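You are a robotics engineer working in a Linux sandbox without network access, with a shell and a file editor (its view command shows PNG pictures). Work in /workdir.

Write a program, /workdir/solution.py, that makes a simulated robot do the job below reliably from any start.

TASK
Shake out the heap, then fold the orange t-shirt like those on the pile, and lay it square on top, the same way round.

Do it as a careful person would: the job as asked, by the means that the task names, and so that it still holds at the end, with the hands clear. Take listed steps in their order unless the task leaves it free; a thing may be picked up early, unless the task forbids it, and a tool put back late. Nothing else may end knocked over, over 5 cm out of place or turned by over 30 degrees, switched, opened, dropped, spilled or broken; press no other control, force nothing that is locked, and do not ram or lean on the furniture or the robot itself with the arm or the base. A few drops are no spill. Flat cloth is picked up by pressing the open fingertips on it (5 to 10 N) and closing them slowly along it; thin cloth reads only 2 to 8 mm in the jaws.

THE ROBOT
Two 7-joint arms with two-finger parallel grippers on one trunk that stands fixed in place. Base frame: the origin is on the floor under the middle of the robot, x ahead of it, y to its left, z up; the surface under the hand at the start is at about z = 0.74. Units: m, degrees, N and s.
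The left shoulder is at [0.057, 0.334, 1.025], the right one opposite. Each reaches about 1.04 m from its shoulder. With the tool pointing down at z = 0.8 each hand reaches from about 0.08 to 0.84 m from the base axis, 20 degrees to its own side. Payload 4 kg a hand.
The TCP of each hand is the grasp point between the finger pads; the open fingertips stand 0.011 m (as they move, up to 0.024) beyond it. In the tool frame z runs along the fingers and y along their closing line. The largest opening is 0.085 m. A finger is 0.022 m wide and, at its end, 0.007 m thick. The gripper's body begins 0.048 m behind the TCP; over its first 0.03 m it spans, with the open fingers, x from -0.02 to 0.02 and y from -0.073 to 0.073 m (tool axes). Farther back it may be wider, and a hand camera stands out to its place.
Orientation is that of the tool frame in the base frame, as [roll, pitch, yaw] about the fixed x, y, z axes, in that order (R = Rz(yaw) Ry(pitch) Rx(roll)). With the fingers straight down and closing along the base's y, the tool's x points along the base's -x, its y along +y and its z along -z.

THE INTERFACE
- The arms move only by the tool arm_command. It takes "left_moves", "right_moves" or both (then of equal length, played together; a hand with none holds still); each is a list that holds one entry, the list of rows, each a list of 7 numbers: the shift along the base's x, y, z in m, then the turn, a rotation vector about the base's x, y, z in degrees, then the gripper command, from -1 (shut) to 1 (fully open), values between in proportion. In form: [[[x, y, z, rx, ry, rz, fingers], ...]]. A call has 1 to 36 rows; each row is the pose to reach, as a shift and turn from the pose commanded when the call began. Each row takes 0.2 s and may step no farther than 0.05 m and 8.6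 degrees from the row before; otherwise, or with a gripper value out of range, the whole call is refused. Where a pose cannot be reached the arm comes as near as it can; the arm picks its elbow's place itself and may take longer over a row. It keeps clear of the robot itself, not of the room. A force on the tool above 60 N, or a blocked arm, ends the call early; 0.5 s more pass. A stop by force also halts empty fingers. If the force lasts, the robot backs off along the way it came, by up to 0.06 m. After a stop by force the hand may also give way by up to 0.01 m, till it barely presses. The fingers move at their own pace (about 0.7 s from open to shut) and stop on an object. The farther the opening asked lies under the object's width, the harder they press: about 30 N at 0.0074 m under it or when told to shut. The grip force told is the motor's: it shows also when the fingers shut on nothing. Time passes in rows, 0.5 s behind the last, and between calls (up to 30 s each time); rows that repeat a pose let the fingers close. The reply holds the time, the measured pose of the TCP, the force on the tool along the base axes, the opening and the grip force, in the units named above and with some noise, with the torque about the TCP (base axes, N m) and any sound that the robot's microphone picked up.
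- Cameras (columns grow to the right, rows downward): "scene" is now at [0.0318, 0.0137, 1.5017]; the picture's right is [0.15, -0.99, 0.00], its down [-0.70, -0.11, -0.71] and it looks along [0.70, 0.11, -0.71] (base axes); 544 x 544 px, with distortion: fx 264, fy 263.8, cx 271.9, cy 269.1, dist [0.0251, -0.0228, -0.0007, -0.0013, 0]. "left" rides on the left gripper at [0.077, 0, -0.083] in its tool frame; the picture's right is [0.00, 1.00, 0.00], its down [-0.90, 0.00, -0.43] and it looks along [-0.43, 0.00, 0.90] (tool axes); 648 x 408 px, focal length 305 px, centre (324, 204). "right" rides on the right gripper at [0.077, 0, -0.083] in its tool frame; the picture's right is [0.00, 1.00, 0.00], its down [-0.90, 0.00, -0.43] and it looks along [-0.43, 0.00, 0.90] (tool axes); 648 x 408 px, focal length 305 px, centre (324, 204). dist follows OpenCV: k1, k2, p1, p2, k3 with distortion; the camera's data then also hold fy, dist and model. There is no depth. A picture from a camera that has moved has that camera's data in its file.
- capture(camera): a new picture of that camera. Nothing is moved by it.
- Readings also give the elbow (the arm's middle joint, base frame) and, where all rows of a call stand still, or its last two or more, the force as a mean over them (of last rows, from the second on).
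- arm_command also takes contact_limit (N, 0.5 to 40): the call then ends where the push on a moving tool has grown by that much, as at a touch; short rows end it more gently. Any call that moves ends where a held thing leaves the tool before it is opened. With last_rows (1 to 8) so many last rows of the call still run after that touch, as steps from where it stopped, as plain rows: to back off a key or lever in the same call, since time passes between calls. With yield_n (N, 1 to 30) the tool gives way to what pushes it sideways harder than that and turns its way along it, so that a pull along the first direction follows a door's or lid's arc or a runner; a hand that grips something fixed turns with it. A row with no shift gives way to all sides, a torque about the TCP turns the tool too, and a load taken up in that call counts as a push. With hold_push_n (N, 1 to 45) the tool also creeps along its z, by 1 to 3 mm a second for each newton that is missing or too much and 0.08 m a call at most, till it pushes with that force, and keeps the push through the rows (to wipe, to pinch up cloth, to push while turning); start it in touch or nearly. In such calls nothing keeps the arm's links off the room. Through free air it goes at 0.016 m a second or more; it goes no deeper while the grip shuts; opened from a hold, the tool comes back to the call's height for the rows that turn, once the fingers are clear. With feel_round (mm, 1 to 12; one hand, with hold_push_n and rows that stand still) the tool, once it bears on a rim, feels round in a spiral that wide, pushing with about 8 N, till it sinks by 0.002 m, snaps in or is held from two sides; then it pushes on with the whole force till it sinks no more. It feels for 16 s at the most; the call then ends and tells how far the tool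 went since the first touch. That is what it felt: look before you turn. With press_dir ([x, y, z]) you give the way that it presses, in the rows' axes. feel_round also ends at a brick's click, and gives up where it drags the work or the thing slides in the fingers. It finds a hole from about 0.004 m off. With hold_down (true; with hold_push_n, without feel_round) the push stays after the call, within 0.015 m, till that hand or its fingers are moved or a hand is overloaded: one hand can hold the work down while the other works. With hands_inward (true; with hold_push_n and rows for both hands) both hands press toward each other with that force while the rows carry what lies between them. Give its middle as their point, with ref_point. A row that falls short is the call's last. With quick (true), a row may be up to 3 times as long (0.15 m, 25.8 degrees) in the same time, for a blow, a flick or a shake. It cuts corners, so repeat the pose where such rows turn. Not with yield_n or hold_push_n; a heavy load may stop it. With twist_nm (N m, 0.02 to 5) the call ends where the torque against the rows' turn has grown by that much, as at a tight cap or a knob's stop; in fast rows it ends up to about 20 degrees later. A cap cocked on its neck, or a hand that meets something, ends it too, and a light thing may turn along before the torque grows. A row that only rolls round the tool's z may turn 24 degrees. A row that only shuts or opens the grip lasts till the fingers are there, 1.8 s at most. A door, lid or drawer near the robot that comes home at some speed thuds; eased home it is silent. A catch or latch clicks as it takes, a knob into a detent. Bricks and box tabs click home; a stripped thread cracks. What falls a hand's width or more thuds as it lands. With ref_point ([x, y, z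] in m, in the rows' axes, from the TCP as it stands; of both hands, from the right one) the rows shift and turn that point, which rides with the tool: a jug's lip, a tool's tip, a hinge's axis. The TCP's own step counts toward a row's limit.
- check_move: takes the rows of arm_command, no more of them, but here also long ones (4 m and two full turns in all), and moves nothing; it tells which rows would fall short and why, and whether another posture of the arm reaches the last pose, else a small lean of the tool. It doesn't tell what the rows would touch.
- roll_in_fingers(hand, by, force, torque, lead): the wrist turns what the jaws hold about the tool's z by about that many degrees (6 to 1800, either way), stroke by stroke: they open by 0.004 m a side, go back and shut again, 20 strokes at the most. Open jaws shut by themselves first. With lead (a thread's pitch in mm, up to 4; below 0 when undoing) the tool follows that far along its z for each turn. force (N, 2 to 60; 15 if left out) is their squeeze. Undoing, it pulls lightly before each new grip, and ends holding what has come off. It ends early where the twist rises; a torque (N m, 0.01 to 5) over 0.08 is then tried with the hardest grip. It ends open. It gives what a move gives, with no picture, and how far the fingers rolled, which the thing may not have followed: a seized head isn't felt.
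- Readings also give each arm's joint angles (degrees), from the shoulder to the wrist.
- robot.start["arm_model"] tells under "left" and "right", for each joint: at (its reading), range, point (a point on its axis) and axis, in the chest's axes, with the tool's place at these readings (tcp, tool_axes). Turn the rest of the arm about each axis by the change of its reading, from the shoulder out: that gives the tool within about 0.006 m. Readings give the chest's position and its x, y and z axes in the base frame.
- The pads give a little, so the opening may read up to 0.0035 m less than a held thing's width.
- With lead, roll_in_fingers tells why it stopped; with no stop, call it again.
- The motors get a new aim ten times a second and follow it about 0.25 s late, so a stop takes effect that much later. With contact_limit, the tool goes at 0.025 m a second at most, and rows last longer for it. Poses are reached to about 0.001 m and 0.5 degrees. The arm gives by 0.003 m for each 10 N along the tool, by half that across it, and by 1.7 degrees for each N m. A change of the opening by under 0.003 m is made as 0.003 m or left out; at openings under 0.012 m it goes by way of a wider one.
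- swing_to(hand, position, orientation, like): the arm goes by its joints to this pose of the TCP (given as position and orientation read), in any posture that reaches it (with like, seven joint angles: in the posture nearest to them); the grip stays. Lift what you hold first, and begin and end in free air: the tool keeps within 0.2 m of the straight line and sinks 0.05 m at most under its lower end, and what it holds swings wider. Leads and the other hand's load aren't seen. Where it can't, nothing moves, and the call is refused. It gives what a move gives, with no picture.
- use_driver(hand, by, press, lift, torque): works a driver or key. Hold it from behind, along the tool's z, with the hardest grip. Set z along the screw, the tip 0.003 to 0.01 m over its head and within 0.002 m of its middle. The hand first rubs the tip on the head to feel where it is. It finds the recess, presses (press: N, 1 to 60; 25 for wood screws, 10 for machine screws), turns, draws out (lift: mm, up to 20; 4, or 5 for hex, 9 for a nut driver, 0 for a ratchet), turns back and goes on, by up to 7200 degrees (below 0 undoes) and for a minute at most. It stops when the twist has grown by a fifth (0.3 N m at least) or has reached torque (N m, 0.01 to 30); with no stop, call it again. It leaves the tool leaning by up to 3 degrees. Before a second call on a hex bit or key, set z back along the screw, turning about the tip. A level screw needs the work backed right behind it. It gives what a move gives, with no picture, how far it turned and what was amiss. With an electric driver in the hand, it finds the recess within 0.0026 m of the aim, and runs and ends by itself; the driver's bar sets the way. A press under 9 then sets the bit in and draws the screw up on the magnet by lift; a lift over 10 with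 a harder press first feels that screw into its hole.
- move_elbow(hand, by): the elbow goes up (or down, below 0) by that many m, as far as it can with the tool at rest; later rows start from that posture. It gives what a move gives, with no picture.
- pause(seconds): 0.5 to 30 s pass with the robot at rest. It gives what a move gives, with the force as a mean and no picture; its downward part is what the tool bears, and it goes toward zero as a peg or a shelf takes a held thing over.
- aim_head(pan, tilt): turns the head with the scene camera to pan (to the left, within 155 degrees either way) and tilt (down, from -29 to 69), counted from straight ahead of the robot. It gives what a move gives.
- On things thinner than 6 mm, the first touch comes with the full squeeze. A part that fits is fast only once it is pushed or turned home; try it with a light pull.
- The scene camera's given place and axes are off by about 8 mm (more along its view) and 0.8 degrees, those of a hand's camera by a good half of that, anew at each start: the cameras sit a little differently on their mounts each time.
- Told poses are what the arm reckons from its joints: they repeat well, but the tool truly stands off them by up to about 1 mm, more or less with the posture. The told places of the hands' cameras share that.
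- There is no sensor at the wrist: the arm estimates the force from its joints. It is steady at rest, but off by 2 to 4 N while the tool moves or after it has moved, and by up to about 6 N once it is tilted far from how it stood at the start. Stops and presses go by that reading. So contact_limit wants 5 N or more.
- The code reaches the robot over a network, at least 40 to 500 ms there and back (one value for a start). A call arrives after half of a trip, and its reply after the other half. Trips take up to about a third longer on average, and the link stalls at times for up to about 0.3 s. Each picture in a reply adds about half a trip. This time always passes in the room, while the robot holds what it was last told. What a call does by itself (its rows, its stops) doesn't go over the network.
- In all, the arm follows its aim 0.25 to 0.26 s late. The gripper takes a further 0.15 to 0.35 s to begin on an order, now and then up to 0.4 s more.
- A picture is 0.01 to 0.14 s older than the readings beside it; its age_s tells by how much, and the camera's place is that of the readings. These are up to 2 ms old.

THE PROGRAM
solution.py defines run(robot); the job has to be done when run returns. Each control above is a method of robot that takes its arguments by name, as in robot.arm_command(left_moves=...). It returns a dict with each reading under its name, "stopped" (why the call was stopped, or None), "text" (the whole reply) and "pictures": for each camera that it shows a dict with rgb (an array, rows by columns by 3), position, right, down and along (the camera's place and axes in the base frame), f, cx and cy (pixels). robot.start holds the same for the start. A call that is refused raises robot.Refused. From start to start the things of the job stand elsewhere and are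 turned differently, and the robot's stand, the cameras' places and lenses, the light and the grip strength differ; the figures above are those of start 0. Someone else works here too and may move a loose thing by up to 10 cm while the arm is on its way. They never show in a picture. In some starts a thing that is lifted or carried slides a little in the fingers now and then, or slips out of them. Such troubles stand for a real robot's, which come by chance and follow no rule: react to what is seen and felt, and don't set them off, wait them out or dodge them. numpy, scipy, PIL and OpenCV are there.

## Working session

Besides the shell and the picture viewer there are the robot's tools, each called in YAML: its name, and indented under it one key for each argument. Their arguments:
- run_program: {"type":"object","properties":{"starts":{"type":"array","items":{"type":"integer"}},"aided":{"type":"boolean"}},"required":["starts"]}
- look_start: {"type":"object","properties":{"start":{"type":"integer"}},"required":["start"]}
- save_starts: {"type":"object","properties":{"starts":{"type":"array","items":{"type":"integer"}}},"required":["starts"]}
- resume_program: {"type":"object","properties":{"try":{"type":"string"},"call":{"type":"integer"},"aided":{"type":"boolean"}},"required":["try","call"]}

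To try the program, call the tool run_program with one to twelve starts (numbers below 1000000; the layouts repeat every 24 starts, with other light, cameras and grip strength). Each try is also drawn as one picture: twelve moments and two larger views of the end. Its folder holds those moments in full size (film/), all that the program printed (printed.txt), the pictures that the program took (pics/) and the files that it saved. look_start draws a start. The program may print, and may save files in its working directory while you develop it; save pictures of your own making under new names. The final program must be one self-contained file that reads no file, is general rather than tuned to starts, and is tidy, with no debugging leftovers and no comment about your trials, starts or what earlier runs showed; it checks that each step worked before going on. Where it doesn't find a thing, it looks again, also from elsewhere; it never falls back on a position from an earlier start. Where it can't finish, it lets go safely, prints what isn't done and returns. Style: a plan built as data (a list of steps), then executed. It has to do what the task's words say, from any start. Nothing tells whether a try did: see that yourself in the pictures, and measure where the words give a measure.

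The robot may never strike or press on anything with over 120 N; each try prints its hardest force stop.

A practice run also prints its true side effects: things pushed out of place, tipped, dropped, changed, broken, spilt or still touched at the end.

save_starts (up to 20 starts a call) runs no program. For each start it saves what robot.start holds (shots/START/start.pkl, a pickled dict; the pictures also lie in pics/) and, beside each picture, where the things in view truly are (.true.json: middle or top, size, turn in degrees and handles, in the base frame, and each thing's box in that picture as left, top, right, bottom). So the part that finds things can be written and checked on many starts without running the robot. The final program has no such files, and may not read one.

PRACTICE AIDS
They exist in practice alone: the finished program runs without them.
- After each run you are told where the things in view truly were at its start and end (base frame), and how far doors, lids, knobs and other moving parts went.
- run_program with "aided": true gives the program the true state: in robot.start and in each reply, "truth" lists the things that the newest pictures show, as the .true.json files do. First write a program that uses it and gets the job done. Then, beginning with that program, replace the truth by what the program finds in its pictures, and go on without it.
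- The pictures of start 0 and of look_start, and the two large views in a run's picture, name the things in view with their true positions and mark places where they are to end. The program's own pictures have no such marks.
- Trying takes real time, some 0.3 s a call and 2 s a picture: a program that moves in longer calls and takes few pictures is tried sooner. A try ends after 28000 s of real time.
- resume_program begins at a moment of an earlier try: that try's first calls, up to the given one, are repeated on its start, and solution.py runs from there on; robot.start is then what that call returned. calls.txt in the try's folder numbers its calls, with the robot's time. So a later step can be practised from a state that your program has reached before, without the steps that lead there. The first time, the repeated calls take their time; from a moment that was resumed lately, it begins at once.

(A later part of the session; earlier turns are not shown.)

run_program:
  starts: [0,1,2,3,4,5,6,7,8,9,10,11]
  aided: true

```text
start 0: the program ran to its end; ended at 89 s after 37 calls; force stops 0; side effects: none; picture: runs/006_start0/film.png
truly, at the start (base frame, m): orange t-shirt middle [0.6, 0.022, 0.772], its own corners (two of the hem, then the upper outer ends) [[0.638, -0.027, 0.742], [0.6, 0.039, 0.741], [0.622, 0.132, 0.747], [0.67, 0.05, 0.753]], the middle of its top edge [0.625, 0.141, 0.744], 19% lying open; folded orange t-shirt middle [0.508, 0.322, 0.771], turned -79.0 degrees; folded orange t-shirt middle [0.519, 0.335, 0.75], turned -81.0 degrees
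truly, at the end (base frame, m): orange t-shirt middle [0.506, -0.12, 0.746], its own corners (two of the hem, then the upper outer ends) [[0.347, -0.283, 0.745], [0.364, 0.044, 0.748], [0.68, 0.037, 0.759], [0.613, -0.288, 0.758]], the middle of its top edge [0.711, -0.138, 0.744], 73% lying open; folded orange t-shirt middle [0.508, 0.322, 0.771], turned -79.0 degrees; folded orange t-shirt middle [0.519, 0.335, 0.75], turned -81.0 degrees
truly, parts that move: light switch rocker turns from -7 (shut) to 7 (open) degrees: 7 at the start, 7 to 7 on the way, 7 at the end
0.788, 'own_corners': [[0.38, -0.4, 0.755], [0.545, -0.148, 0.742], [0.375, 0.198, 0.768], [0.475, -0.083, 0.755]], 'lies_open': 0.4, 'neck': [0.453, 0.056, 0.742]}
[   497s clk 66.2] down l:[0.528, -0.149, 0.765] F[-1.4, 0.8, 7.0] g0.0448 r:[0.369, -0.381, 0.781] F[-0.9, 0.4, -0.2] g0.0036 
[   514s clk 67.7] closed l:[0.528, -0.15, 0.768] F[-1.4, 0.4, 5.5] g0.0076 r:[0.369, -0.381, 0.781] F[-0.6, 0.5, -0.4] g0.0036 
[   583s clk 72.8] up l:[0.728, 0.012, 1.271] F[-2.9, 1.1, 2.3] g0.0023 r:[0.728, -0.208, 1.269] F[1.3, 1.5, 0.3] g0.0036 
    {'name': 'orange t-shirt', 'centre': [0.728, -0.107, 1.039], 'corners': [[0.645, -0.231, 0.921], [0.753, -0.225, 1.256], [0.788, -0.011, 1.203], [0.697, 0.044, 0.881]], 'top_z': 1.273, 'own_corners': [[0.753, -0.225, 1.256], [0.761, 0.025, 1.255], [0.741, 0.002, 0.881], [0.725, -0.222, 0.93]], 'lies_open': 0.15, 'neck': [0.745, -0.131, 0.821]}
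[   629s clk 76.8] stretch l:[0.728, 0.073, 1.27] F[-2.3, -2.1, 2.8] g0.0023 r:[0.728, -0.27, 1.27] F[1.3, 5.1, -0.9] g0.0036 stopped in row 8 (right hand): the force on the tool changed by as much as was asked; the commanded pose now lies on the row's line, as far along as the tool got
span 0.34330117972415997
    {'name': 'orange t-shirt', 'centre': [0.726, -0.111, 1.05], 'corners': [[0.677, -0.296, 0.916], [0.753, -0.288, 1.257], [0.754, 0.083, 1.263], [0.725, 0.078, 0.879]], 'top_z': 1.273, 'own_corners': [[0.753, -0.288, 1.257], [0.758, 0.074, 1.256], [0.755, 0.035, 0.88], [0.749, -0.265, 0.931]], 'lies_open': 0.12, 'neck': [0.725, -0.128, 0.833]}
[   669s clk 81.2] laid l:[0.34, 0.07, 0.778] F[2.0, -4.3, 1.3] g0.0023 r:[0.338, -0.267, 0.777] F[1.5, 4.8, 1.8] g0.0036 
    {'name': 'orange t-shirt', 'centre': [0.506, -0.116, 0.746], 'corners': [[0.317, -0.262, 0.75], [0.608, -0.332, 0.743], [0.676, 0.083, 0.758], [0.349, 0.088, 0.761]], 'top_z': 0.782, 'own_corners': [[0.349, -0.286, 0.75], [0.356, 0.078, 0.749], [0.683, 0.037, 0.759], [0.613, -0.288, 0.758]], 'lies_open': 0.73, 'neck': [0.711, -0.138, 0.744]}
[   701s clk 87.9] end l:[0.401, 0.354, 1.001] F[-0.9, -0.6, -0.2] g0.0452 r:[0.608, -0.151, 1.15] F[0.9, 0.2, 1.1] g0.0851 
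    {'name': 'orange t-shirt', 'centre': [0.506, -0.12, 0.746], 'corners': [[0.298, -0.266, 0.762], [0.608, -0.332, 0.743], [0.673, 0.084, 0.758], [0.333, 0.058, 0.754]], 'top_z': 0.769, 'own_corners': [[0.347, -0.283, 0.745], [0.364, 0.044, 0.748], [0.68, 0.037, 0.759], [0.613, -0.288, 0.758]], 'lies_open': 0.73, 'neck': [0.711, -0.138, 0.744]}

start 1: the program ran to its end; ended at 105 s after 38 calls; force stops 0; side effects: none; picture: runs/006_start1/film.png
truly, at the start (base frame, m): orange t-shirt middle [0.547, -0.139, 0.772], its own corners (two of the hem, then the upper outer ends) [[0.596, -0.178, 0.742], [0.544, -0.122, 0.741], [0.545, -0.027, 0.747], [0.609, -0.096, 0.753]], the middle of its top edge [0.545, -0.018, 0.744], 19% lying open; folded orange t-shirt middle [0.436, 0.19, 0.771], turned -84.0 degrees; folded orange t-shirt middle [0.448, 0.199, 0.75], turned -86.0 degrees
truly, at the end (base frame, m): orange t-shirt middle [0.467, 0.026, 0.761], its own corners (two of the hem, then the upper outer ends) [[0.549, 0.065, 0.742], [0.628, 0.028, 0.744], [0.533, 0.082, 0.755], [0.443, -0.031, 0.768]], the middle of its top edge [0.311, 0.107, 0.763], 29% lying open; folded orange t-shirt middle [0.436, 0.19, 0.771], turned -84.0 degrees; folded orange t-shirt middle [0.448, 0.199, 0.75], turned -86.0 degrees; white basket middle [0.77, 0.17, 0.77], turned -90.0 degrees
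truly, parts that move: light switch rocker turns from -7 (shut) to 7 (open) degrees: 7 at the start, 7 to 7 on the way, 7 at the end
07, 0.751], [0.559, -0.027, 0.747], [0.312, 0.035, 0.761]], 'top_z': 0.774, 'own_corners': [[0.304, -0.484, 0.758], [0.45, -0.373, 0.742], [0.564, -0.037, 0.749], [0.419, -0.155, 0.763]], 'lies_open': 0.61, 'neck': [0.335, 0.02, 0.757]}
[   504s clk 70.5] down l:[0.298, 0.006, 0.778] F[-1.3, 1.4, 1.1] g0.0036 r:[0.401, -0.153, 0.765] F[-1.0, 0.5, 8.8] g0.0461 
[   534s clk 72.8] closed l:[0.298, 0.006, 0.778] F[-1.0, 1.0, 0.7] g0.0036 r:[0.402, -0.152, 0.768] F[0.6, 1.8, 8.2] g0.0056 
[   590s clk 75.3] up l:[0.477, -0.035, 0.938] F[-0.7, 1.9, 0.6] g0.0032 r:[0.481, -0.404, 0.939] F[1.3, 1.2, 0.1] g0.0000 stopped in row 8 (right hand): the held thing left the tool; the commanded pose is now the measured one
    {'name': 'orange t-shirt', 'centre': [0.425, -0.132, 0.776], 'corners': [[0.245, -0.312, 0.738], [0.475, -0.36, 0.744], [0.51, 0.009, 0.809], [0.444, 0.004, 0.818]], 'top_z': 0.928, 'own_corners': [[0.233, -0.28, 0.692], [0.425, -0.318, 0.742], [0.547, -0.068, 0.747], [0.439, -0.109, 0.745]], 'lies_open': 0.42, 'neck': [0.51, -0.002, 0.89]}
[   718s clk 93.2] stretch l:[0.656, 0.06, 1.27] F[-1.8, 1.9, -1.2] g0.0032 r:[0.656, -0.52, 1.269] F[1.7, -0.2, -1.1] g0.0000 
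span 0.580400275671885
    {'name': 'orange t-shirt', 'centre': [0.662, 0.039, 1.023], 'corners': [[0.598, 0.096, 0.837], [0.602, -0.041, 0.777], [0.735, 0.021, 0.937], [0.721, 0.112, 1.133]], 'top_z': 1.263, 'own_corners': [[0.599, 0.087, 0.831], [0.617, 0.042, 0.808], [0.636, 0.078, 0.968], [0.697, 0.002, 1.056]], 'lies_open': 0.11, 'neck': [0.698, 0.093, 1.228]}
[   746s clk 98.0] laid l:[0.266, 0.056, 0.775] F[-0.9, 1.3, -0.5] g0.0032 r:[0.266, -0.516, 0.776] F[1.0, -0.2, -1.3] g0.0000 
    {'name': 'orange t-shirt', 'centre': [0.465, 0.027, 0.762], 'corners': [[0.283, 0.093, 0.758], [0.266, 0.015, 0.743], [0.662, -0.038, 0.746], [0.595, 0.104, 0.763]], 'top_z': 0.814, 'own_corners': [[0.549, 0.065, 0.742], [0.628, 0.028, 0.744], [0.532, 0.082, 0.755], [0.439, -0.032, 0.772]], 'lies_open': 0.3, 'neck': [0.307, 0.103, 0.767]}
[   780s clk 104.2] end l:[0.4, 0.22, 1.0] F[-1.5, 1.3, 0.2] g0.0448 r:[0.536, -0.279, 1.151] F[0.8, 0.6, -2.0] g0.0853 
    {'name': 'orange t-shirt', 'centre': [0.467, 0.026, 0.761], 'corners': [[0.291, 0.092, 0.752], [0.276, 0.005, 0.748], [0.662, -0.038, 0.746], [0.596, 0.104, 0.763]], 'top_z': 0.814, 'own_corners': [[0.549, 0.065, 0.742], [0.628, 0.028, 0.744], [0.533, 0.082, 0.755], [0.443, -0.031, 0.768]], 'lies_open': 0.29, 'neck': [0.311, 0.107, 0.763]}

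start 2: the program ran to its end; ended at 89 s after 37 calls; force stops 0; side effects: none; picture: runs/006_start2/film.png
truly, at the start (base frame, m): orange t-shirt middle [0.573, -0.111, 0.772], its own corners (two of the hem, then the upper outer ends) [[0.595, -0.169, 0.742], [0.579, -0.094, 0.741], [0.628, -0.013, 0.747], [0.649, -0.105, 0.753]], the middle of its top edge [0.633, -0.005, 0.744], 19% lying open; folded orange t-shirt middle [0.465, 0.232, 0.771], turned -101.0 degrees; folded orange t-shirt middle [0.474, 0.228, 0.75], turned -104.0 degrees; green towel middle [0.676, -0.598, 0.758], its own corners [[0.581, -0.583, 0.741], [0.6, -0.661, 0.741], [0.771, -0.581, 0.741], [0.657, -0.457, 0.744]], 31% lying open
truly, at the end (base frame, m): orange t-shirt middle [0.432, -0.18, 0.748], its own corners (two of the hem, then the upper outer ends) [[0.305, -0.363, 0.755], [0.432, -0.288, 0.742], [0.638, -0.195, 0.741], [0.298, 0.016, 0.759]], the middle of its top edge [0.511, 0.002, 0.742], 70% lying open; folded orange t-shirt middle [0.465, 0.232, 0.771], turned -101.0 degrees; folded orange t-shirt middle [0.474, 0.228, 0.75], turned -104.0 degrees; white basket middle [0.77, 0.22, 0.77], turned -90.0 degrees
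truly, parts that move: light switch rocker turns from -7 (shut) to 7 (open) degrees: 7 at the start, 7 to 7 on the way, 7 at the end
rs': [[0.331, -0.495, 0.755], [0.491, -0.235, 0.751], [0.335, 0.121, 0.773], [0.589, -0.321, 0.742]], 'lies_open': 0.56, 'neck': [0.501, -0.054, 0.742]}
[   491s clk 67.5] down l:[0.558, -0.32, 0.766] F[0.6, -4.3, 0.6] g0.0452 r:[0.324, -0.483, 0.781] F[-2.3, -0.1, -1.2] g0.0036 
[   506s clk 69.0] closed l:[0.558, -0.32, 0.768] F[-0.5, -4.0, 1.4] g0.0200 r:[0.324, -0.483, 0.781] F[-2.2, 0.0, -1.2] g0.0036 
[   565s clk 73.4] up l:[0.686, -0.046, 1.271] F[-0.1, -1.5, -1.6] g0.0040 r:[0.684, -0.329, 1.269] F[-0.9, 0.3, -0.7] g0.0036 
    {'name': 'orange t-shirt', 'centre': [0.685, -0.168, 1.065], 'corners': [[0.651, -0.321, 0.964], [0.698, -0.348, 1.268], [0.737, -0.003, 0.974], [0.681, -0.013, 1.065]], 'top_z': 1.271, 'own_corners': [[0.704, -0.343, 1.253], [0.64, -0.23, 0.982], [0.689, -0.112, 0.767], [0.718, -0.047, 1.244]], 'lies_open': 0.13, 'neck': [0.702, -0.017, 1.021]}
[   617s clk 77.1] stretch l:[0.685, 0.002, 1.27] F[0.2, -5.0, -0.9] g0.0040 r:[0.684, -0.378, 1.271] F[-1.8, 2.8, -1.0] g0.0036 stopped in row 6 (right hand): the force on the tool changed by as much as was asked; the commanded pose now lies on the row's line, as far along as the tool got
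span 0.38020206469718176
    {'name': 'orange t-shirt', 'centre': [0.683, -0.18, 1.08], 'corners': [[0.64, -0.335, 0.977], [0.704, -0.392, 1.255], [0.717, 0.008, 1.248], [0.678, 0.008, 1.054]], 'top_z': 1.271, 'own_corners': [[0.704, -0.392, 1.255], [0.635, -0.256, 1.002], [0.685, -0.148, 0.786], [0.716, 0.005, 1.24]], 'lies_open': 0.13, 'neck': [0.694, -0.012, 1.011]}
[   668s clk 81.8] laid l:[0.295, -0.0, 0.776] F[0.1, -4.3, 1.7] g0.0040 r:[0.294, -0.374, 0.774] F[-0.5, 1.6, 0.5] g0.0036 
    {'name': 'orange t-shirt', 'centre': [0.433, -0.185, 0.748], 'corners': [[0.293, 0.019, 0.741], [0.304, -0.393, 0.764], [0.681, -0.21, 0.748], [0.568, -0.002, 0.745]], 'top_z': 0.775, 'own_corners': [[0.301, -0.387, 0.748], [0.432, -0.289, 0.742], [0.638, -0.195, 0.741], [0.307, 0.014, 0.743]], 'lies_open': 0.68, 'neck': [0.51, 0.002, 0.742]}
[   702s clk 87.8] end l:[0.4, 0.263, 1.001] F[-0.2, -0.1, -0.8] g0.0456 r:[0.566, -0.238, 1.15] F[-1.4, -0.7, -0.3] g0.0852 
    {'name': 'orange t-shirt', 'centre': [0.432, -0.18, 0.748], 'corners': [[0.276, 0.01, 0.754], [0.274, -0.362, 0.759], [0.681, -0.21, 0.748], [0.57, -0.001, 0.745]], 'top_z': 0.775, 'own_corners': [[0.305, -0.363, 0.755], [0.432, -0.288, 0.742], [0.638, -0.195, 0.741], [0.298, 0.016, 0.759]], 'lies_open': 0.7, 'neck': [0.511, 0.002, 0.742]}

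start 3: the program ran to its end; ended at 88 s after 37 calls; force stops 0; side effects: none; picture: runs/006_start3/film.png
truly, at the start (base frame, m): orange t-shirt middle [0.444, -0.013, 0.772], its own corners (two of the hem, then the upper outer ends) [[0.465, -0.071, 0.742], [0.45, 0.003, 0.741], [0.5, 0.084, 0.747], [0.519, -0.008, 0.753]], the middle of its top edge [0.505, 0.092, 0.744], 19% lying open; folded orange t-shirt middle [0.428, 0.317, 0.771], turned -84.0 degrees; folded orange t-shirt middle [0.44, 0.325, 0.75], turned -87.0 degrees; white basket middle [0.72, 0.32, 0.77], turned -90.0 degrees; light switch rocker middle [0.886, 0.35, 1.193], turned to 7.0 degrees (shut -7.0, open 7.0)
truly, at the end (base frame, m): orange t-shirt middle [0.436, -0.125, 0.747], its own corners (two of the hem, then the upper outer ends) [[0.273, -0.251, 0.744], [0.29, 0.037, 0.757], [0.608, 0.081, 0.759], [0.521, -0.276, 0.755]], the middle of its top edge [0.596, -0.163, 0.742], 70% lying open; folded orange t-shirt middle [0.428, 0.317, 0.771], turned -84.0 degrees; folded orange t-shirt middle [0.44, 0.325, 0.75], turned -87.0 degrees; white basket middle [0.72, 0.32, 0.77], turned -90.0 degrees
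truly, parts that move: light switch rocker turns from -7 (shut) to 7 (open) degrees: 7 at the start, 7 to 7 on the way, 7 at the end
p_z': 0.784, 'own_corners': [[0.295, -0.359, 0.76], [0.492, -0.168, 0.742], [0.301, 0.155, 0.753], [0.471, -0.136, 0.754]], 'lies_open': 0.45, 'neck': [0.316, 0.104, 0.761]}
[   505s clk 67.9] down l:[0.475, -0.169, 0.765] F[0.2, 1.0, 5.3] g0.0447 r:[0.288, -0.344, 0.78] F[-3.2, -1.6, 1.8] g0.0039 
[   550s clk 70.8] closed l:[0.476, -0.17, 0.768] F[0.4, 1.3, 7.1] g0.0039 r:[0.288, -0.344, 0.78] F[-3.0, -1.6, 1.8] g0.0039 
[   620s clk 75.0] up l:[0.647, 0.009, 1.266] F[-0.6, -0.6, -1.0] g0.0033 r:[0.648, -0.213, 1.27] F[-2.0, -1.8, 0.6] g0.0039 
    {'name': 'orange t-shirt', 'centre': [0.654, -0.108, 1.04], 'corners': [[0.589, -0.191, 0.864], [0.677, -0.23, 1.245], [0.692, 0.036, 0.953], [0.654, 0.063, 0.875]], 'top_z': 1.27, 'own_corners': [[0.664, -0.227, 1.253], [0.682, 0.005, 1.23], [0.659, 0.053, 0.863], [0.638, -0.166, 0.955]], 'lies_open': 0.12, 'neck': [0.618, -0.149, 0.837]}
[   650s clk 77.7] stretch l:[0.647, 0.047, 1.267] F[-0.2, -2.3, 0.8] g0.0033 r:[0.648, -0.252, 1.27] F[-1.8, 0.4, 0.9] g0.0039 stopped in row 5 (right hand): the force on the tool changed by as much as was asked; the commanded pose now lies on the row's line, as far along as the tool got
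span 0.2994179186354751
    {'name': 'orange t-shirt', 'centre': [0.648, -0.118, 1.047], 'corners': [[0.637, -0.284, 0.93], [0.688, -0.272, 0.949], [0.679, 0.06, 1.244], [0.632, 0.066, 0.87]], 'top_z': 1.27, 'own_corners': [[0.664, -0.267, 1.254], [0.679, 0.039, 1.234], [0.646, 0.064, 0.865], [0.654, -0.23, 0.952]], 'lies_open': 0.13, 'neck': [0.618, -0.157, 0.84]}
[   697s clk 82.0] laid l:[0.258, 0.043, 0.776] F[0.5, -1.3, 0.6] g0.0033 r:[0.272, -0.249, 0.784] F[-1.1, 0.5, 1.1] g0.0039 
    {'name': 'orange t-shirt', 'centre': [0.435, -0.124, 0.747], 'corners': [[0.257, 0.064, 0.751], [0.251, -0.243, 0.754], [0.544, -0.311, 0.742], [0.606, 0.087, 0.753]], 'top_z': 0.785, 'own_corners': [[0.28, -0.265, 0.763], [0.282, 0.046, 0.75], [0.608, 0.081, 0.759], [0.521, -0.276, 0.755]], 'lies_open': 0.7, 'neck': [0.596, -0.163, 0.742]}
[   724s clk 87.8] end l:[0.4, 0.347, 1.0] F[-0.1, 1.2, -0.1] g0.0453 r:[0.542, -0.154, 1.158] F[-2.7, -3.9, -0.2] g0.0852 
    {'name': 'orange t-shirt', 'centre': [0.436, -0.125, 0.747], 'corners': [[0.241, -0.244, 0.763], [0.535, -0.32, 0.742], [0.606, 0.087, 0.753], [0.262, 0.055, 0.758]], 'top_z': 0.78, 'own_corners': [[0.273, -0.251, 0.744], [0.29, 0.037, 0.757], [0.608, 0.081, 0.759], [0.521, -0.276, 0.755]], 'lies_open': 0.7, 'neck': [0.596, -0.163, 0.742]}

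start 4: the program ran to its end; ended at 101 s after 37 calls; force stops 0; side effects: none; picture: runs/006_start4/film.png
truly, at the start (base frame, m): orange t-shirt middle [0.485, -0.121, 0.772], its own corners (two of the hem, then the upper outer ends) [[0.51, -0.177, 0.742], [0.49, -0.104, 0.741], [0.535, -0.02, 0.747], [0.56, -0.112, 0.753]], the middle of its top edge [0.54, -0.012, 0.744], 19% lying open; folded orange t-shirt middle [0.433, 0.251, 0.771], turned -87.0 degrees; folded orange t-shirt middle [0.443, 0.257, 0.75], turned -90.0 degrees; white basket middle [0.72, 0.22, 0.77], turned -90.0 degrees
truly, at the end (base frame, m): orange t-shirt middle [0.351, -0.135, 0.746], its own corners (two of the hem, then the upper outer ends) [[0.56, -0.326, 0.745], [0.579, 0.021, 0.752], [0.267, 0.125, 0.742], [0.231, -0.376, 0.746]], the middle of its top edge [0.342, -0.131, 0.746], 71% lying open; folded orange t-shirt middle [0.433, 0.251, 0.771], turned -87.0 degrees; folded orange t-shirt middle [0.443, 0.257, 0.75], turned -90.0 degrees; white basket middle [0.72, 0.22, 0.77], turned -90.0 degrees
truly, parts that move: light switch rocker turns from -7 (shut) to 7 (open) degrees: 7 at the start, 7 to 7 on the way, 7 at the end
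0.779, 'own_corners': [[0.303, -0.454, 0.754], [0.462, -0.217, 0.746], [0.303, 0.114, 0.755], [0.552, -0.325, 0.742]], 'lies_open': 0.58, 'neck': [0.482, -0.052, 0.743]}
[   582s clk 75.5] down l:[0.293, 0.099, 0.781] F[0.5, -0.8, 0.2] g0.0044 r:[0.535, -0.326, 0.763] F[-0.3, 0.5, 6.7] g0.0452 
[   609s clk 77.2] closed l:[0.293, 0.099, 0.781] F[0.4, -0.9, 0.0] g0.0044 r:[0.535, -0.325, 0.766] F[1.0, 2.1, 7.6] g0.0020 
[   666s clk 81.4] up l:[0.653, 0.022, 1.27] F[-0.1, -1.8, 0.1] g0.0044 r:[0.651, -0.36, 1.268] F[-1.0, 0.6, 0.8] g0.0020 
    {'name': 'orange t-shirt', 'centre': [0.654, -0.197, 1.105], 'corners': [[0.623, -0.347, 0.871], [0.666, -0.368, 1.247], [0.677, 0.038, 1.254], [0.661, 0.038, 1.259]], 'top_z': 1.262, 'own_corners': [[0.623, -0.347, 0.871], [0.668, -0.28, 1.135], [0.675, 0.031, 1.25], [0.662, -0.361, 1.245]], 'lies_open': 0.23, 'neck': [0.74, -0.149, 1.093]}
[   711s clk 86.4] stretch l:[0.653, 0.106, 1.271] F[-0.9, -4.2, -1.1] g0.0044 r:[0.652, -0.443, 1.267] F[-0.1, 5.9, 0.1] g0.0020 stopped in row 10 (right hand): the force on the tool changed by as much as was asked; the commanded pose now lies on the row's line, as far along as the tool got
span 0.5489135724319448
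    {'name': 'orange t-shirt', 'centre': [0.657, -0.159, 1.142], 'corners': [[0.66, -0.45, 1.258], [0.667, -0.452, 1.248], [0.675, 0.124, 1.255], [0.66, 0.123, 1.26]], 'top_z': 1.266, 'own_corners': [[0.653, -0.319, 0.907], [0.662, 0.011, 0.919], [0.674, 0.117, 1.25], [0.664, -0.445, 1.244]], 'lies_open': 0.17, 'neck': [0.701, -0.162, 1.191]}
[   756s clk 93.7] laid l:[0.265, 0.103, 0.775] F[1.4, -5.5, 1.4] g0.0044 r:[0.262, -0.441, 0.774] F[0.1, 3.1, 1.3] g0.0020 
    {'name': 'orange t-shirt', 'centre': [0.355, -0.158, 0.746], 'corners': [[0.269, 0.127, 0.76], [0.265, -0.447, 0.761], [0.585, -0.323, 0.754], [0.568, 0.017, 0.752]], 'top_z': 0.767, 'own_corners': [[0.581, -0.324, 0.745], [0.568, 0.017, 0.752], [0.273, 0.118, 0.749], [0.262, -0.442, 0.747]], 'lies_open': 0.69, 'neck': [0.335, -0.16, 0.752]}
[   776s clk 99.9] end l:[0.4, 0.284, 1.0] F[-0.3, -2.2, 0.0] g0.0449 r:[0.533, -0.221, 1.149] F[0.0, 0.0, -0.4] g0.0852 
    {'name': 'orange t-shirt', 'centre': [0.351, -0.135, 0.746], 'corners': [[0.211, -0.377, 0.752], [0.564, -0.324, 0.754], [0.579, 0.021, 0.752], [0.253, 0.132, 0.754]], 'top_z': 0.764, 'own_corners': [[0.56, -0.326, 0.745], [0.579, 0.021, 0.752], [0.267, 0.125, 0.742], [0.231, -0.376, 0.746]], 'lies_open': 0.71, 'neck': [0.342, -0.131, 0.746]}

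start 5: the program ran to its end; ended at 84 s after 37 calls; force stops 0; side effects: none; picture: runs/006_start5/film.png
truly, at the start (base frame, m): orange t-shirt middle [0.417, 0.017, 0.772], its own corners (two of the hem, then the upper outer ends) [[0.47, -0.015, 0.742], [0.411, 0.033, 0.741], [0.398, 0.127, 0.747], [0.472, 0.068, 0.753]], the middle of its top edge [0.397, 0.137, 0.744], 18% lying open; folded orange t-shirt middle [0.413, 0.347, 0.771], turned -90.0 degrees; folded orange t-shirt middle [0.422, 0.35, 0.75], turned -92.0 degrees; white basket middle [0.72, 0.32, 0.77], turned -90.0 degrees; green towel middle [0.626, -0.498, 0.758], its own corners [[0.532, -0.483, 0.741], [0.551, -0.561, 0.741], [0.722, -0.48, 0.741], [0.608, -0.357, 0.744]], 31% lying open; light switch rocker middle [0.885, 0.35, 1.193], turned to 7.0 degrees (shut -7.0, open 7.0)
truly, at the end (base frame, m): orange t-shirt middle [0.316, 0.022, 0.753], its own corners (two of the hem, then the upper outer ends) [[0.276, -0.267, 0.749], [0.4, 0.013, 0.761], [0.373, 0.139, 0.741], [0.267, 0.126, 0.78]], the middle of its top edge [0.359, 0.102, 0.745], 37% lying open; folded orange t-shirt middle [0.413, 0.347, 0.771], turned -90.0 degrees; folded orange t-shirt middle [0.422, 0.35, 0.75], turned -92.0 degrees; white basket middle [0.72, 0.32, 0.77], turned -90.0 degrees
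truly, parts that move: light switch rocker turns from -7 (shut) to 7 (open) degrees: 7 at the start, 7 to 7 on the way, 7 at the end
p_z': 0.787, 'own_corners': [[0.303, -0.338, 0.765], [0.506, -0.136, 0.742], [0.286, 0.189, 0.759], [0.409, -0.014, 0.765]], 'lies_open': 0.44, 'neck': [0.293, 0.185, 0.748]}
[   452s clk 63.8] down l:[0.393, -0.015, 0.765] F[-1.2, 0.1, 6.9] g0.0428 r:[0.291, -0.319, 0.789] F[-0.7, -0.1, -0.2] g0.0035 
[   484s clk 66.4] closed l:[0.393, -0.015, 0.768] F[-0.8, -2.0, 8.6] g0.0040 r:[0.291, -0.319, 0.789] F[-0.5, 0.5, 0.2] g0.0035 
[   533s clk 70.7] up l:[0.632, 0.07, 1.268] F[0.2, 0.0, -1.0] g0.0040 r:[0.651, -0.215, 1.28] F[-2.5, 2.2, -1.7] g0.0035 
    {'name': 'orange t-shirt', 'centre': [0.628, -0.001, 1.146], 'corners': [[0.538, 0.087, 1.07], [0.667, -0.236, 1.266], [0.673, -0.232, 1.261], [0.659, 0.087, 1.251]], 'top_z': 1.279, 'own_corners': [[0.673, -0.232, 1.261], [0.686, 0.02, 1.081], [0.569, 0.046, 1.064], [0.649, 0.088, 1.251]], 'lies_open': 0.18, 'neck': [0.565, 0.038, 1.031]}
[   577s clk 73.8] stretch l:[0.633, 0.117, 1.267] F[-0.5, -1.0, 1.4] g0.0040 r:[0.642, -0.262, 1.274] F[-2.4, 1.9, -1.4] g0.0035 stopped in row 7 (left hand): the force on the tool changed by as much as was asked; the commanded pose now lies on the row's line, as far along as the tool got
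span 0.3795812561231126
    {'name': 'orange t-shirt', 'centre': [0.632, 0.014, 1.161], 'corners': [[0.595, 0.167, 1.058], [0.658, -0.284, 1.261], [0.664, -0.28, 1.256], [0.645, 0.153, 1.032]], 'top_z': 1.274, 'own_corners': [[0.664, -0.28, 1.256], [0.68, 0.006, 1.1], [0.574, 0.132, 1.057], [0.65, 0.135, 1.251]], 'lies_open': 0.16, 'neck': [0.567, 0.11, 1.028]}
[   648s clk 78.2] laid l:[0.263, 0.113, 0.789] F[1.8, -1.0, 0.0] g0.0035 r:[0.277, -0.258, 0.796] F[-1.1, 1.4, -0.3] g0.0035 
    {'name': 'orange t-shirt', 'centre': [0.32, 0.018, 0.756], 'corners': [[0.255, -0.233, 0.773], [0.287, -0.282, 0.779], [0.462, 0.16, 0.763], [0.323, 0.167, 0.748]], 'top_z': 0.793, 'own_corners': [[0.289, -0.278, 0.772], [0.401, 0.011, 0.762], [0.373, 0.138, 0.741], [0.271, 0.134, 0.769]], 'lies_open': 0.33, 'neck': [0.359, 0.101, 0.745]}
[   679s clk 83.8] end l:[0.42, 0.377, 1.014] F[-0.1, 0.8, -1.0] g0.0447 r:[0.547, -0.123, 1.172] F[-0.9, 1.2, -1.7] g0.0853 
    {'name': 'orange t-shirt', 'centre': [0.316, 0.022, 0.753], 'corners': [[0.227, -0.219, 0.746], [0.276, -0.267, 0.749], [0.463, 0.161, 0.761], [0.355, 0.179, 0.759]], 'top_z': 0.788, 'own_corners': [[0.276, -0.267, 0.749], [0.4, 0.013, 0.761], [0.373, 0.139, 0.741], [0.267, 0.126, 0.78]], 'lies_open': 0.37, 'neck': [0.359, 0.102, 0.745]}

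start 6: the program ran to its end; ended at 91 s after 37 calls; force stops 0; side effects: none; picture: runs/006_start6/film.png
truly, at the start (base frame, m): orange t-shirt middle [0.548, 0.036, 0.772], its own corners (two of the hem, then the upper outer ends) [[0.567, -0.022, 0.742], [0.554, 0.052, 0.741], [0.607, 0.132, 0.747], [0.623, 0.038, 0.753]], the middle of its top edge [0.612, 0.139, 0.744], 19% lying open; folded orange t-shirt middle [0.515, 0.321, 0.771], turned -93.0 degrees; folded orange t-shirt middle [0.524, 0.322, 0.75], turned -95.0 degrees
truly, at the end (base frame, m): orange t-shirt middle [0.522, -0.099, 0.747], its own corners (two of the hem, then the upper outer ends) [[0.352, -0.285, 0.744], [0.348, 0.058, 0.745], [0.604, 0.062, 0.741], [0.587, -0.28, 0.741]], the middle of its top edge [0.728, -0.092, 0.75], 75% lying open; folded orange t-shirt middle [0.515, 0.321, 0.771], turned -93.0 degrees; folded orange t-shirt middle [0.524, 0.322, 0.75], turned -95.0 degrees
truly, parts that move: light switch rocker turns from -7 (shut) to 7 (open) degrees: 7 at the start, 7 to 7 on the way, 7 at the end
77, 'own_corners': [[0.384, -0.395, 0.76], [0.54, -0.131, 0.749], [0.382, 0.198, 0.755], [0.645, -0.23, 0.744]], 'lies_open': 0.58, 'neck': [0.553, 0.035, 0.742]}
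[   499s clk 68.5] down l:[0.523, -0.132, 0.766] F[-1.6, -0.8, 5.5] g0.0453 r:[0.375, -0.379, 0.781] F[1.4, -2.5, -0.3] g0.0043 
[   524s clk 70.9] closed l:[0.522, -0.133, 0.768] F[0.4, -1.7, 5.0] g0.0028 r:[0.375, -0.379, 0.781] F[1.0, -2.1, -0.9] g0.0043 
[   587s clk 75.3] up l:[0.736, 0.012, 1.271] F[0.2, -1.7, 1.9] g0.0028 r:[0.735, -0.21, 1.271] F[-0.7, -1.8, -2.3] g0.0043 
    {'name': 'orange t-shirt', 'centre': [0.736, -0.097, 1.03], 'corners': [[0.668, 0.017, 0.908], [0.691, -0.204, 0.919], [0.785, -0.245, 0.889], [0.756, 0.023, 1.259]], 'top_z': 1.266, 'own_corners': [[0.756, -0.223, 1.258], [0.756, 0.023, 1.259], [0.686, -0.037, 0.889], [0.702, -0.206, 0.908]], 'lies_open': 0.17, 'neck': [0.755, -0.084, 0.81]}
[   630s clk 79.5] stretch l:[0.734, 0.07, 1.27] F[0.3, -4.5, 0.5] g0.0028 r:[0.735, -0.268, 1.271] F[0.4, 1.2, 0.3] g0.0043 stopped in row 7 (right hand): the force on the tool changed by as much as was asked; the commanded pose now lies on the row's line, as far along as the tool got
span 0.33740029638398367
    {'name': 'orange t-shirt', 'centre': [0.734, -0.098, 1.04], 'corners': [[0.653, 0.059, 0.894], [0.676, -0.279, 0.923], [0.761, -0.281, 1.257], [0.754, 0.081, 1.259]], 'top_z': 1.266, 'own_corners': [[0.756, -0.281, 1.259], [0.754, 0.081, 1.259], [0.661, 0.064, 0.889], [0.685, -0.274, 0.911]], 'lies_open': 0.13, 'neck': [0.748, -0.096, 0.821]}
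[   672s clk 84.2] laid l:[0.347, 0.067, 0.776] F[-1.0, -4.1, 0.2] g0.0028 r:[0.345, -0.265, 0.776] F[1.3, 2.8, 1.2] g0.0040 
    {'name': 'orange t-shirt', 'centre': [0.524, -0.095, 0.747], 'corners': [[0.332, 0.071, 0.746], [0.337, -0.264, 0.741], [0.678, -0.273, 0.747], [0.692, 0.065, 0.762]], 'top_z': 0.777, 'own_corners': [[0.355, -0.281, 0.75], [0.355, 0.083, 0.758], [0.61, 0.063, 0.741], [0.588, -0.28, 0.741]], 'lies_open': 0.75, 'neck': [0.729, -0.093, 0.749]}
[   701s clk 90.2] end l:[0.401, 0.353, 1.0] F[1.2, -0.6, 0.2] g0.0450 r:[0.615, -0.15, 1.15] F[1.0, -2.0, -1.9] g0.0853 
    {'name': 'orange t-shirt', 'centre': [0.522, -0.099, 0.747], 'corners': [[0.321, 0.049, 0.751], [0.341, -0.284, 0.759], [0.678, -0.273, 0.746], [0.686, 0.065, 0.751]], 'top_z': 0.777, 'own_corners': [[0.352, -0.285, 0.744], [0.348, 0.058, 0.745], [0.604, 0.062, 0.741], [0.587, -0.28, 0.741]], 'lies_open': 0.75, 'neck': [0.728, -0.092, 0.75]}

start 7: the program ran to its end; ended at 95 s after 38 calls; force stops 0; side effects: none; picture: runs/006_start7/film.png
truly, at the start (base frame, m): orange t-shirt middle [0.628, -0.154, 0.772], its own corners (two of the hem, then the upper outer ends) [[0.654, -0.211, 0.742], [0.633, -0.138, 0.741], [0.677, -0.053, 0.747], [0.703, -0.144, 0.753]], the middle of its top edge [0.681, -0.045, 0.744], 19% lying open; folded orange t-shirt middle [0.48, 0.192, 0.771], turned -93.0 degrees; folded orange t-shirt middle [0.489, 0.192, 0.75], turned -96.0 degrees; white basket middle [0.82, 0.17, 0.77], turned -90.0 degrees
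truly, at the end (base frame, m): orange t-shirt middle [0.507, 0.021, 0.762], its own corners (two of the hem, then the upper outer ends) [[0.613, 0.077, 0.742], [0.65, 0.013, 0.747], [0.53, 0.045, 0.741], [0.476, -0.022, 0.786]], the middle of its top edge [0.366, 0.077, 0.776], 28% lying open; folded orange t-shirt middle [0.48, 0.192, 0.771], turned -93.0 degrees; folded orange t-shirt middle [0.489, 0.192, 0.75], turned -96.0 degrees
truly, parts that move: light switch rocker turns from -7 (shut) to 7 (open) degrees: 7 at the start, 7 to 7 on the way, 7 at the end
, -0.39, 0.744], [0.548, 0.008, 0.746], [0.353, 0.03, 0.765]], 'top_z': 0.785, 'own_corners': [[0.348, -0.481, 0.762], [0.454, -0.341, 0.742], [0.508, -0.027, 0.745], [0.477, -0.165, 0.778]], 'lies_open': 0.52, 'neck': [0.377, -0.012, 0.76]}
[   426s clk 62.8] down l:[0.341, 0.01, 0.778] F[-2.2, -0.5, 2.2] g0.0027 r:[0.46, -0.163, 0.766] F[-1.2, 0.4, 12.1] g0.0459 
[   443s clk 64.2] closed l:[0.341, 0.01, 0.778] F[-1.8, -0.8, 1.8] g0.0027 r:[0.461, -0.162, 0.768] F[-0.1, 0.4, 10.1] g0.0087 
[   482s clk 66.5] up l:[0.526, -0.034, 0.943] F[-1.9, 0.0, 1.8] g0.0027 r:[0.529, -0.411, 0.945] F[-1.7, -0.3, 0.3] g0.0000 stopped in row 8 (right hand): the held thing left the tool; the commanded pose is now the measured one
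    {'name': 'orange t-shirt', 'centre': [0.477, -0.125, 0.778], 'corners': [[0.285, -0.287, 0.72], [0.503, -0.331, 0.742], [0.572, -0.013, 0.788], [0.519, 0.019, 0.821]], 'top_z': 0.939, 'own_corners': [[0.281, -0.263, 0.697], [0.447, -0.279, 0.742], [0.498, -0.079, 0.746], [0.55, -0.072, 0.786]], 'lies_open': 0.39, 'neck': [0.569, -0.028, 0.896]}
[   638s clk 83.3] stretch l:[0.7, 0.062, 1.27] F[-0.2, 0.9, 1.5] g0.0027 r:[0.7, -0.518, 1.27] F[-2.9, 0.8, -1.1] g0.0000 
span 0.5807001722059328
    {'name': 'orange t-shirt', 'centre': [0.71, 0.045, 1.028], 'corners': [[0.647, -0.014, 0.801], [0.761, -0.005, 1.074], [0.78, 0.089, 1.037], [0.69, 0.131, 1.064]], 'top_z': 1.267, 'own_corners': [[0.672, 0.106, 0.843], [0.675, 0.023, 0.827], [0.674, 0.083, 1.0], [0.761, -0.005, 1.074]], 'lies_open': 0.11, 'neck': [0.754, 0.081, 1.229]}
[   688s clk 88.3] laid l:[0.31, 0.058, 0.775] F[-0.3, 1.0, 1.7] g0.0027 r:[0.311, -0.514, 0.775] F[-1.7, 0.4, 0.4] g0.0000 
    {'name': 'orange t-shirt', 'centre': [0.505, 0.022, 0.762], 'corners': [[0.299, 0.026, 0.744], [0.642, -0.079, 0.758], [0.661, 0.067, 0.767], [0.321, 0.084, 0.762]], 'top_z': 0.822, 'own_corners': [[0.613, 0.077, 0.742], [0.65, 0.013, 0.747], [0.53, 0.045, 0.741], [0.474, -0.021, 0.786]], 'lies_open': 0.28, 'neck': [0.36, 0.067, 0.772]}
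[   718s clk 94.9] end l:[0.4, 0.221, 1.0] F[-2.2, 0.2, 0.8] g0.0453 r:[0.58, -0.278, 1.15] F[-1.0, -1.2, -0.2] g0.0852 
    {'name': 'orange t-shirt', 'centre': [0.507, 0.021, 0.762], 'corners': [[0.303, 0.018, 0.751], [0.663, -0.064, 0.755], [0.662, 0.067, 0.767], [0.323, 0.085, 0.759]], 'top_z': 0.821, 'own_corners': [[0.613, 0.077, 0.742], [0.65, 0.013, 0.747], [0.53, 0.045, 0.741], [0.476, -0.022, 0.786]], 'lies_open': 0.28, 'neck': [0.366, 0.077, 0.776]}

start 8: the program ran to its end; ended at 78 s after 37 calls; force stops 0; side effects: none; picture: runs/006_start8/film.png
truly, at the start (base frame, m): orange t-shirt middle [0.513, 0.078, 0.772], its own corners (two of the hem, then the upper outer ends) [[0.539, 0.022, 0.742], [0.518, 0.094, 0.741], [0.561, 0.179, 0.747], [0.588, 0.088, 0.753]], the middle of its top edge [0.565, 0.188, 0.744], 19% lying open; folded orange t-shirt middle [0.523, 0.379, 0.771], turned -76.0 degrees; folded orange t-shirt middle [0.534, 0.392, 0.75], turned -78.0 degrees
truly, at the end (base frame, m): orange t-shirt middle [0.486, -0.006, 0.75], its own corners (two of the hem, then the upper outer ends) [[0.35, -0.238, 0.743], [0.615, -0.126, 0.742], [0.64, 0.125, 0.741], [0.352, 0.126, 0.768]], the middle of its top edge [0.55, 0.112, 0.744], 53% lying open; folded orange t-shirt middle [0.523, 0.379, 0.771], turned -76.0 degrees; folded orange t-shirt middle [0.534, 0.392, 0.75], turned -78.0 degrees
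truly, parts that move: light switch rocker turns from -7 (shut) to 7 (open) degrees: 7 at the start, 7 to 7 on the way, 7 at the end
top_z': 0.78, 'own_corners': [[0.386, -0.289, 0.759], [0.589, -0.097, 0.742], [0.398, 0.21, 0.755], [0.55, -0.031, 0.764]], 'lies_open': 0.41, 'neck': [0.378, 0.187, 0.762]}
[   429s clk 59.1] down l:[0.533, -0.032, 0.765] F[0.8, 1.6, 7.5] g0.0453 r:[0.383, -0.28, 0.78] F[-1.1, -0.7, -1.0] g0.0045 
[   450s clk 60.8] closed l:[0.533, -0.033, 0.768] F[1.0, 1.2, 6.7] g0.0048 r:[0.383, -0.28, 0.78] F[-0.9, -0.5, -1.0] g0.0045 
[   505s clk 65.6] up l:[0.744, 0.099, 1.269] F[-1.4, -1.5, -0.6] g0.0039 r:[0.743, -0.181, 1.268] F[-1.7, -0.4, 1.5] g0.0045 
    {'name': 'orange t-shirt', 'centre': [0.757, 0.031, 1.123], 'corners': [[0.698, 0.129, 0.962], [0.757, -0.193, 1.26], [0.766, -0.192, 1.249], [0.758, 0.149, 0.928]], 'top_z': 1.268, 'own_corners': [[0.76, -0.187, 1.253], [0.779, 0.048, 1.245], [0.719, 0.113, 0.942], [0.76, 0.116, 1.264]], 'lies_open': 0.15, 'neck': [0.714, 0.109, 1.001]}
[   537s clk 68.5] stretch l:[0.743, 0.135, 1.269] F[-0.7, -3.1, -0.5] g0.0039 r:[0.742, -0.217, 1.268] F[-2.5, 0.7, 1.6] g0.0045 stopped in row 5 (left hand): the force on the tool changed by as much as was asked; the commanded pose now lies on the row's line, as far along as the tool got
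span 0.35220160419850444
    {'name': 'orange t-shirt', 'centre': [0.75, 0.033, 1.136], 'corners': [[0.727, 0.175, 0.956], [0.757, -0.23, 1.26], [0.766, -0.229, 1.248], [0.762, 0.163, 0.934]], 'top_z': 1.268, 'own_corners': [[0.76, -0.224, 1.253], [0.763, 0.068, 1.268], [0.724, 0.147, 0.939], [0.759, 0.153, 1.265]], 'lies_open': 0.14, 'neck': [0.706, 0.107, 1.002]}
[   604s clk 72.8] laid l:[0.354, 0.134, 0.776] F[0.9, -1.6, 1.8] g0.0036 r:[0.353, -0.215, 0.776] F[-0.6, 0.8, -0.4] g0.0045 
    {'name': 'orange t-shirt', 'centre': [0.485, -0.002, 0.751], 'corners': [[0.346, 0.144, 0.749], [0.349, -0.226, 0.751], [0.608, -0.135, 0.75], [0.661, 0.15, 0.744]], 'top_z': 0.791, 'own_corners': [[0.358, -0.224, 0.755], [0.615, -0.126, 0.742], [0.64, 0.125, 0.741], [0.364, 0.153, 0.768]], 'lies_open': 0.52, 'neck': [0.549, 0.112, 0.744]}
[   649s clk 78.1] end l:[0.401, 0.412, 1.001] F[0.3, -0.4, 2.3] g0.0453 r:[0.624, -0.093, 1.152] F[-2.8, -0.7, 0.8] g0.0852 
    {'name': 'orange t-shirt', 'centre': [0.486, -0.006, 0.75], 'corners': [[0.332, 0.122, 0.741], [0.339, -0.236, 0.742], [0.608, -0.135, 0.75], [0.661, 0.15, 0.744]], 'top_z': 0.791, 'own_corners': [[0.35, -0.238, 0.743], [0.615, -0.126, 0.742], [0.64, 0.125, 0.741], [0.352, 0.126, 0.768]], 'lies_open': 0.53, 'neck': [0.55, 0.112, 0.744]}

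start 9: the program ran to its end; ended at 96 s after 37 calls; force stops 0; side effects: none; picture: runs/006_start9/film.png
truly, at the start (base frame, m): orange t-shirt middle [0.459, 0.018, 0.772], its own corners (two of the hem, then the upper outer ends) [[0.491, -0.035, 0.742], [0.462, 0.035, 0.741], [0.495, 0.124, 0.747], [0.532, 0.037, 0.753]], the middle of its top edge [0.498, 0.133, 0.744], 19% lying open; folded orange t-shirt middle [0.449, 0.339, 0.771], turned -99.0 degrees; folded orange t-shirt middle [0.458, 0.334, 0.75], turned -101.0 degrees; white basket middle [0.77, 0.32, 0.77], turned -90.0 degrees; green towel middle [0.676, -0.498, 0.758], its own corners [[0.581, -0.483, 0.741], [0.6, -0.561, 0.741], [0.771, -0.481, 0.741], [0.657, -0.357, 0.744]], 31% lying open
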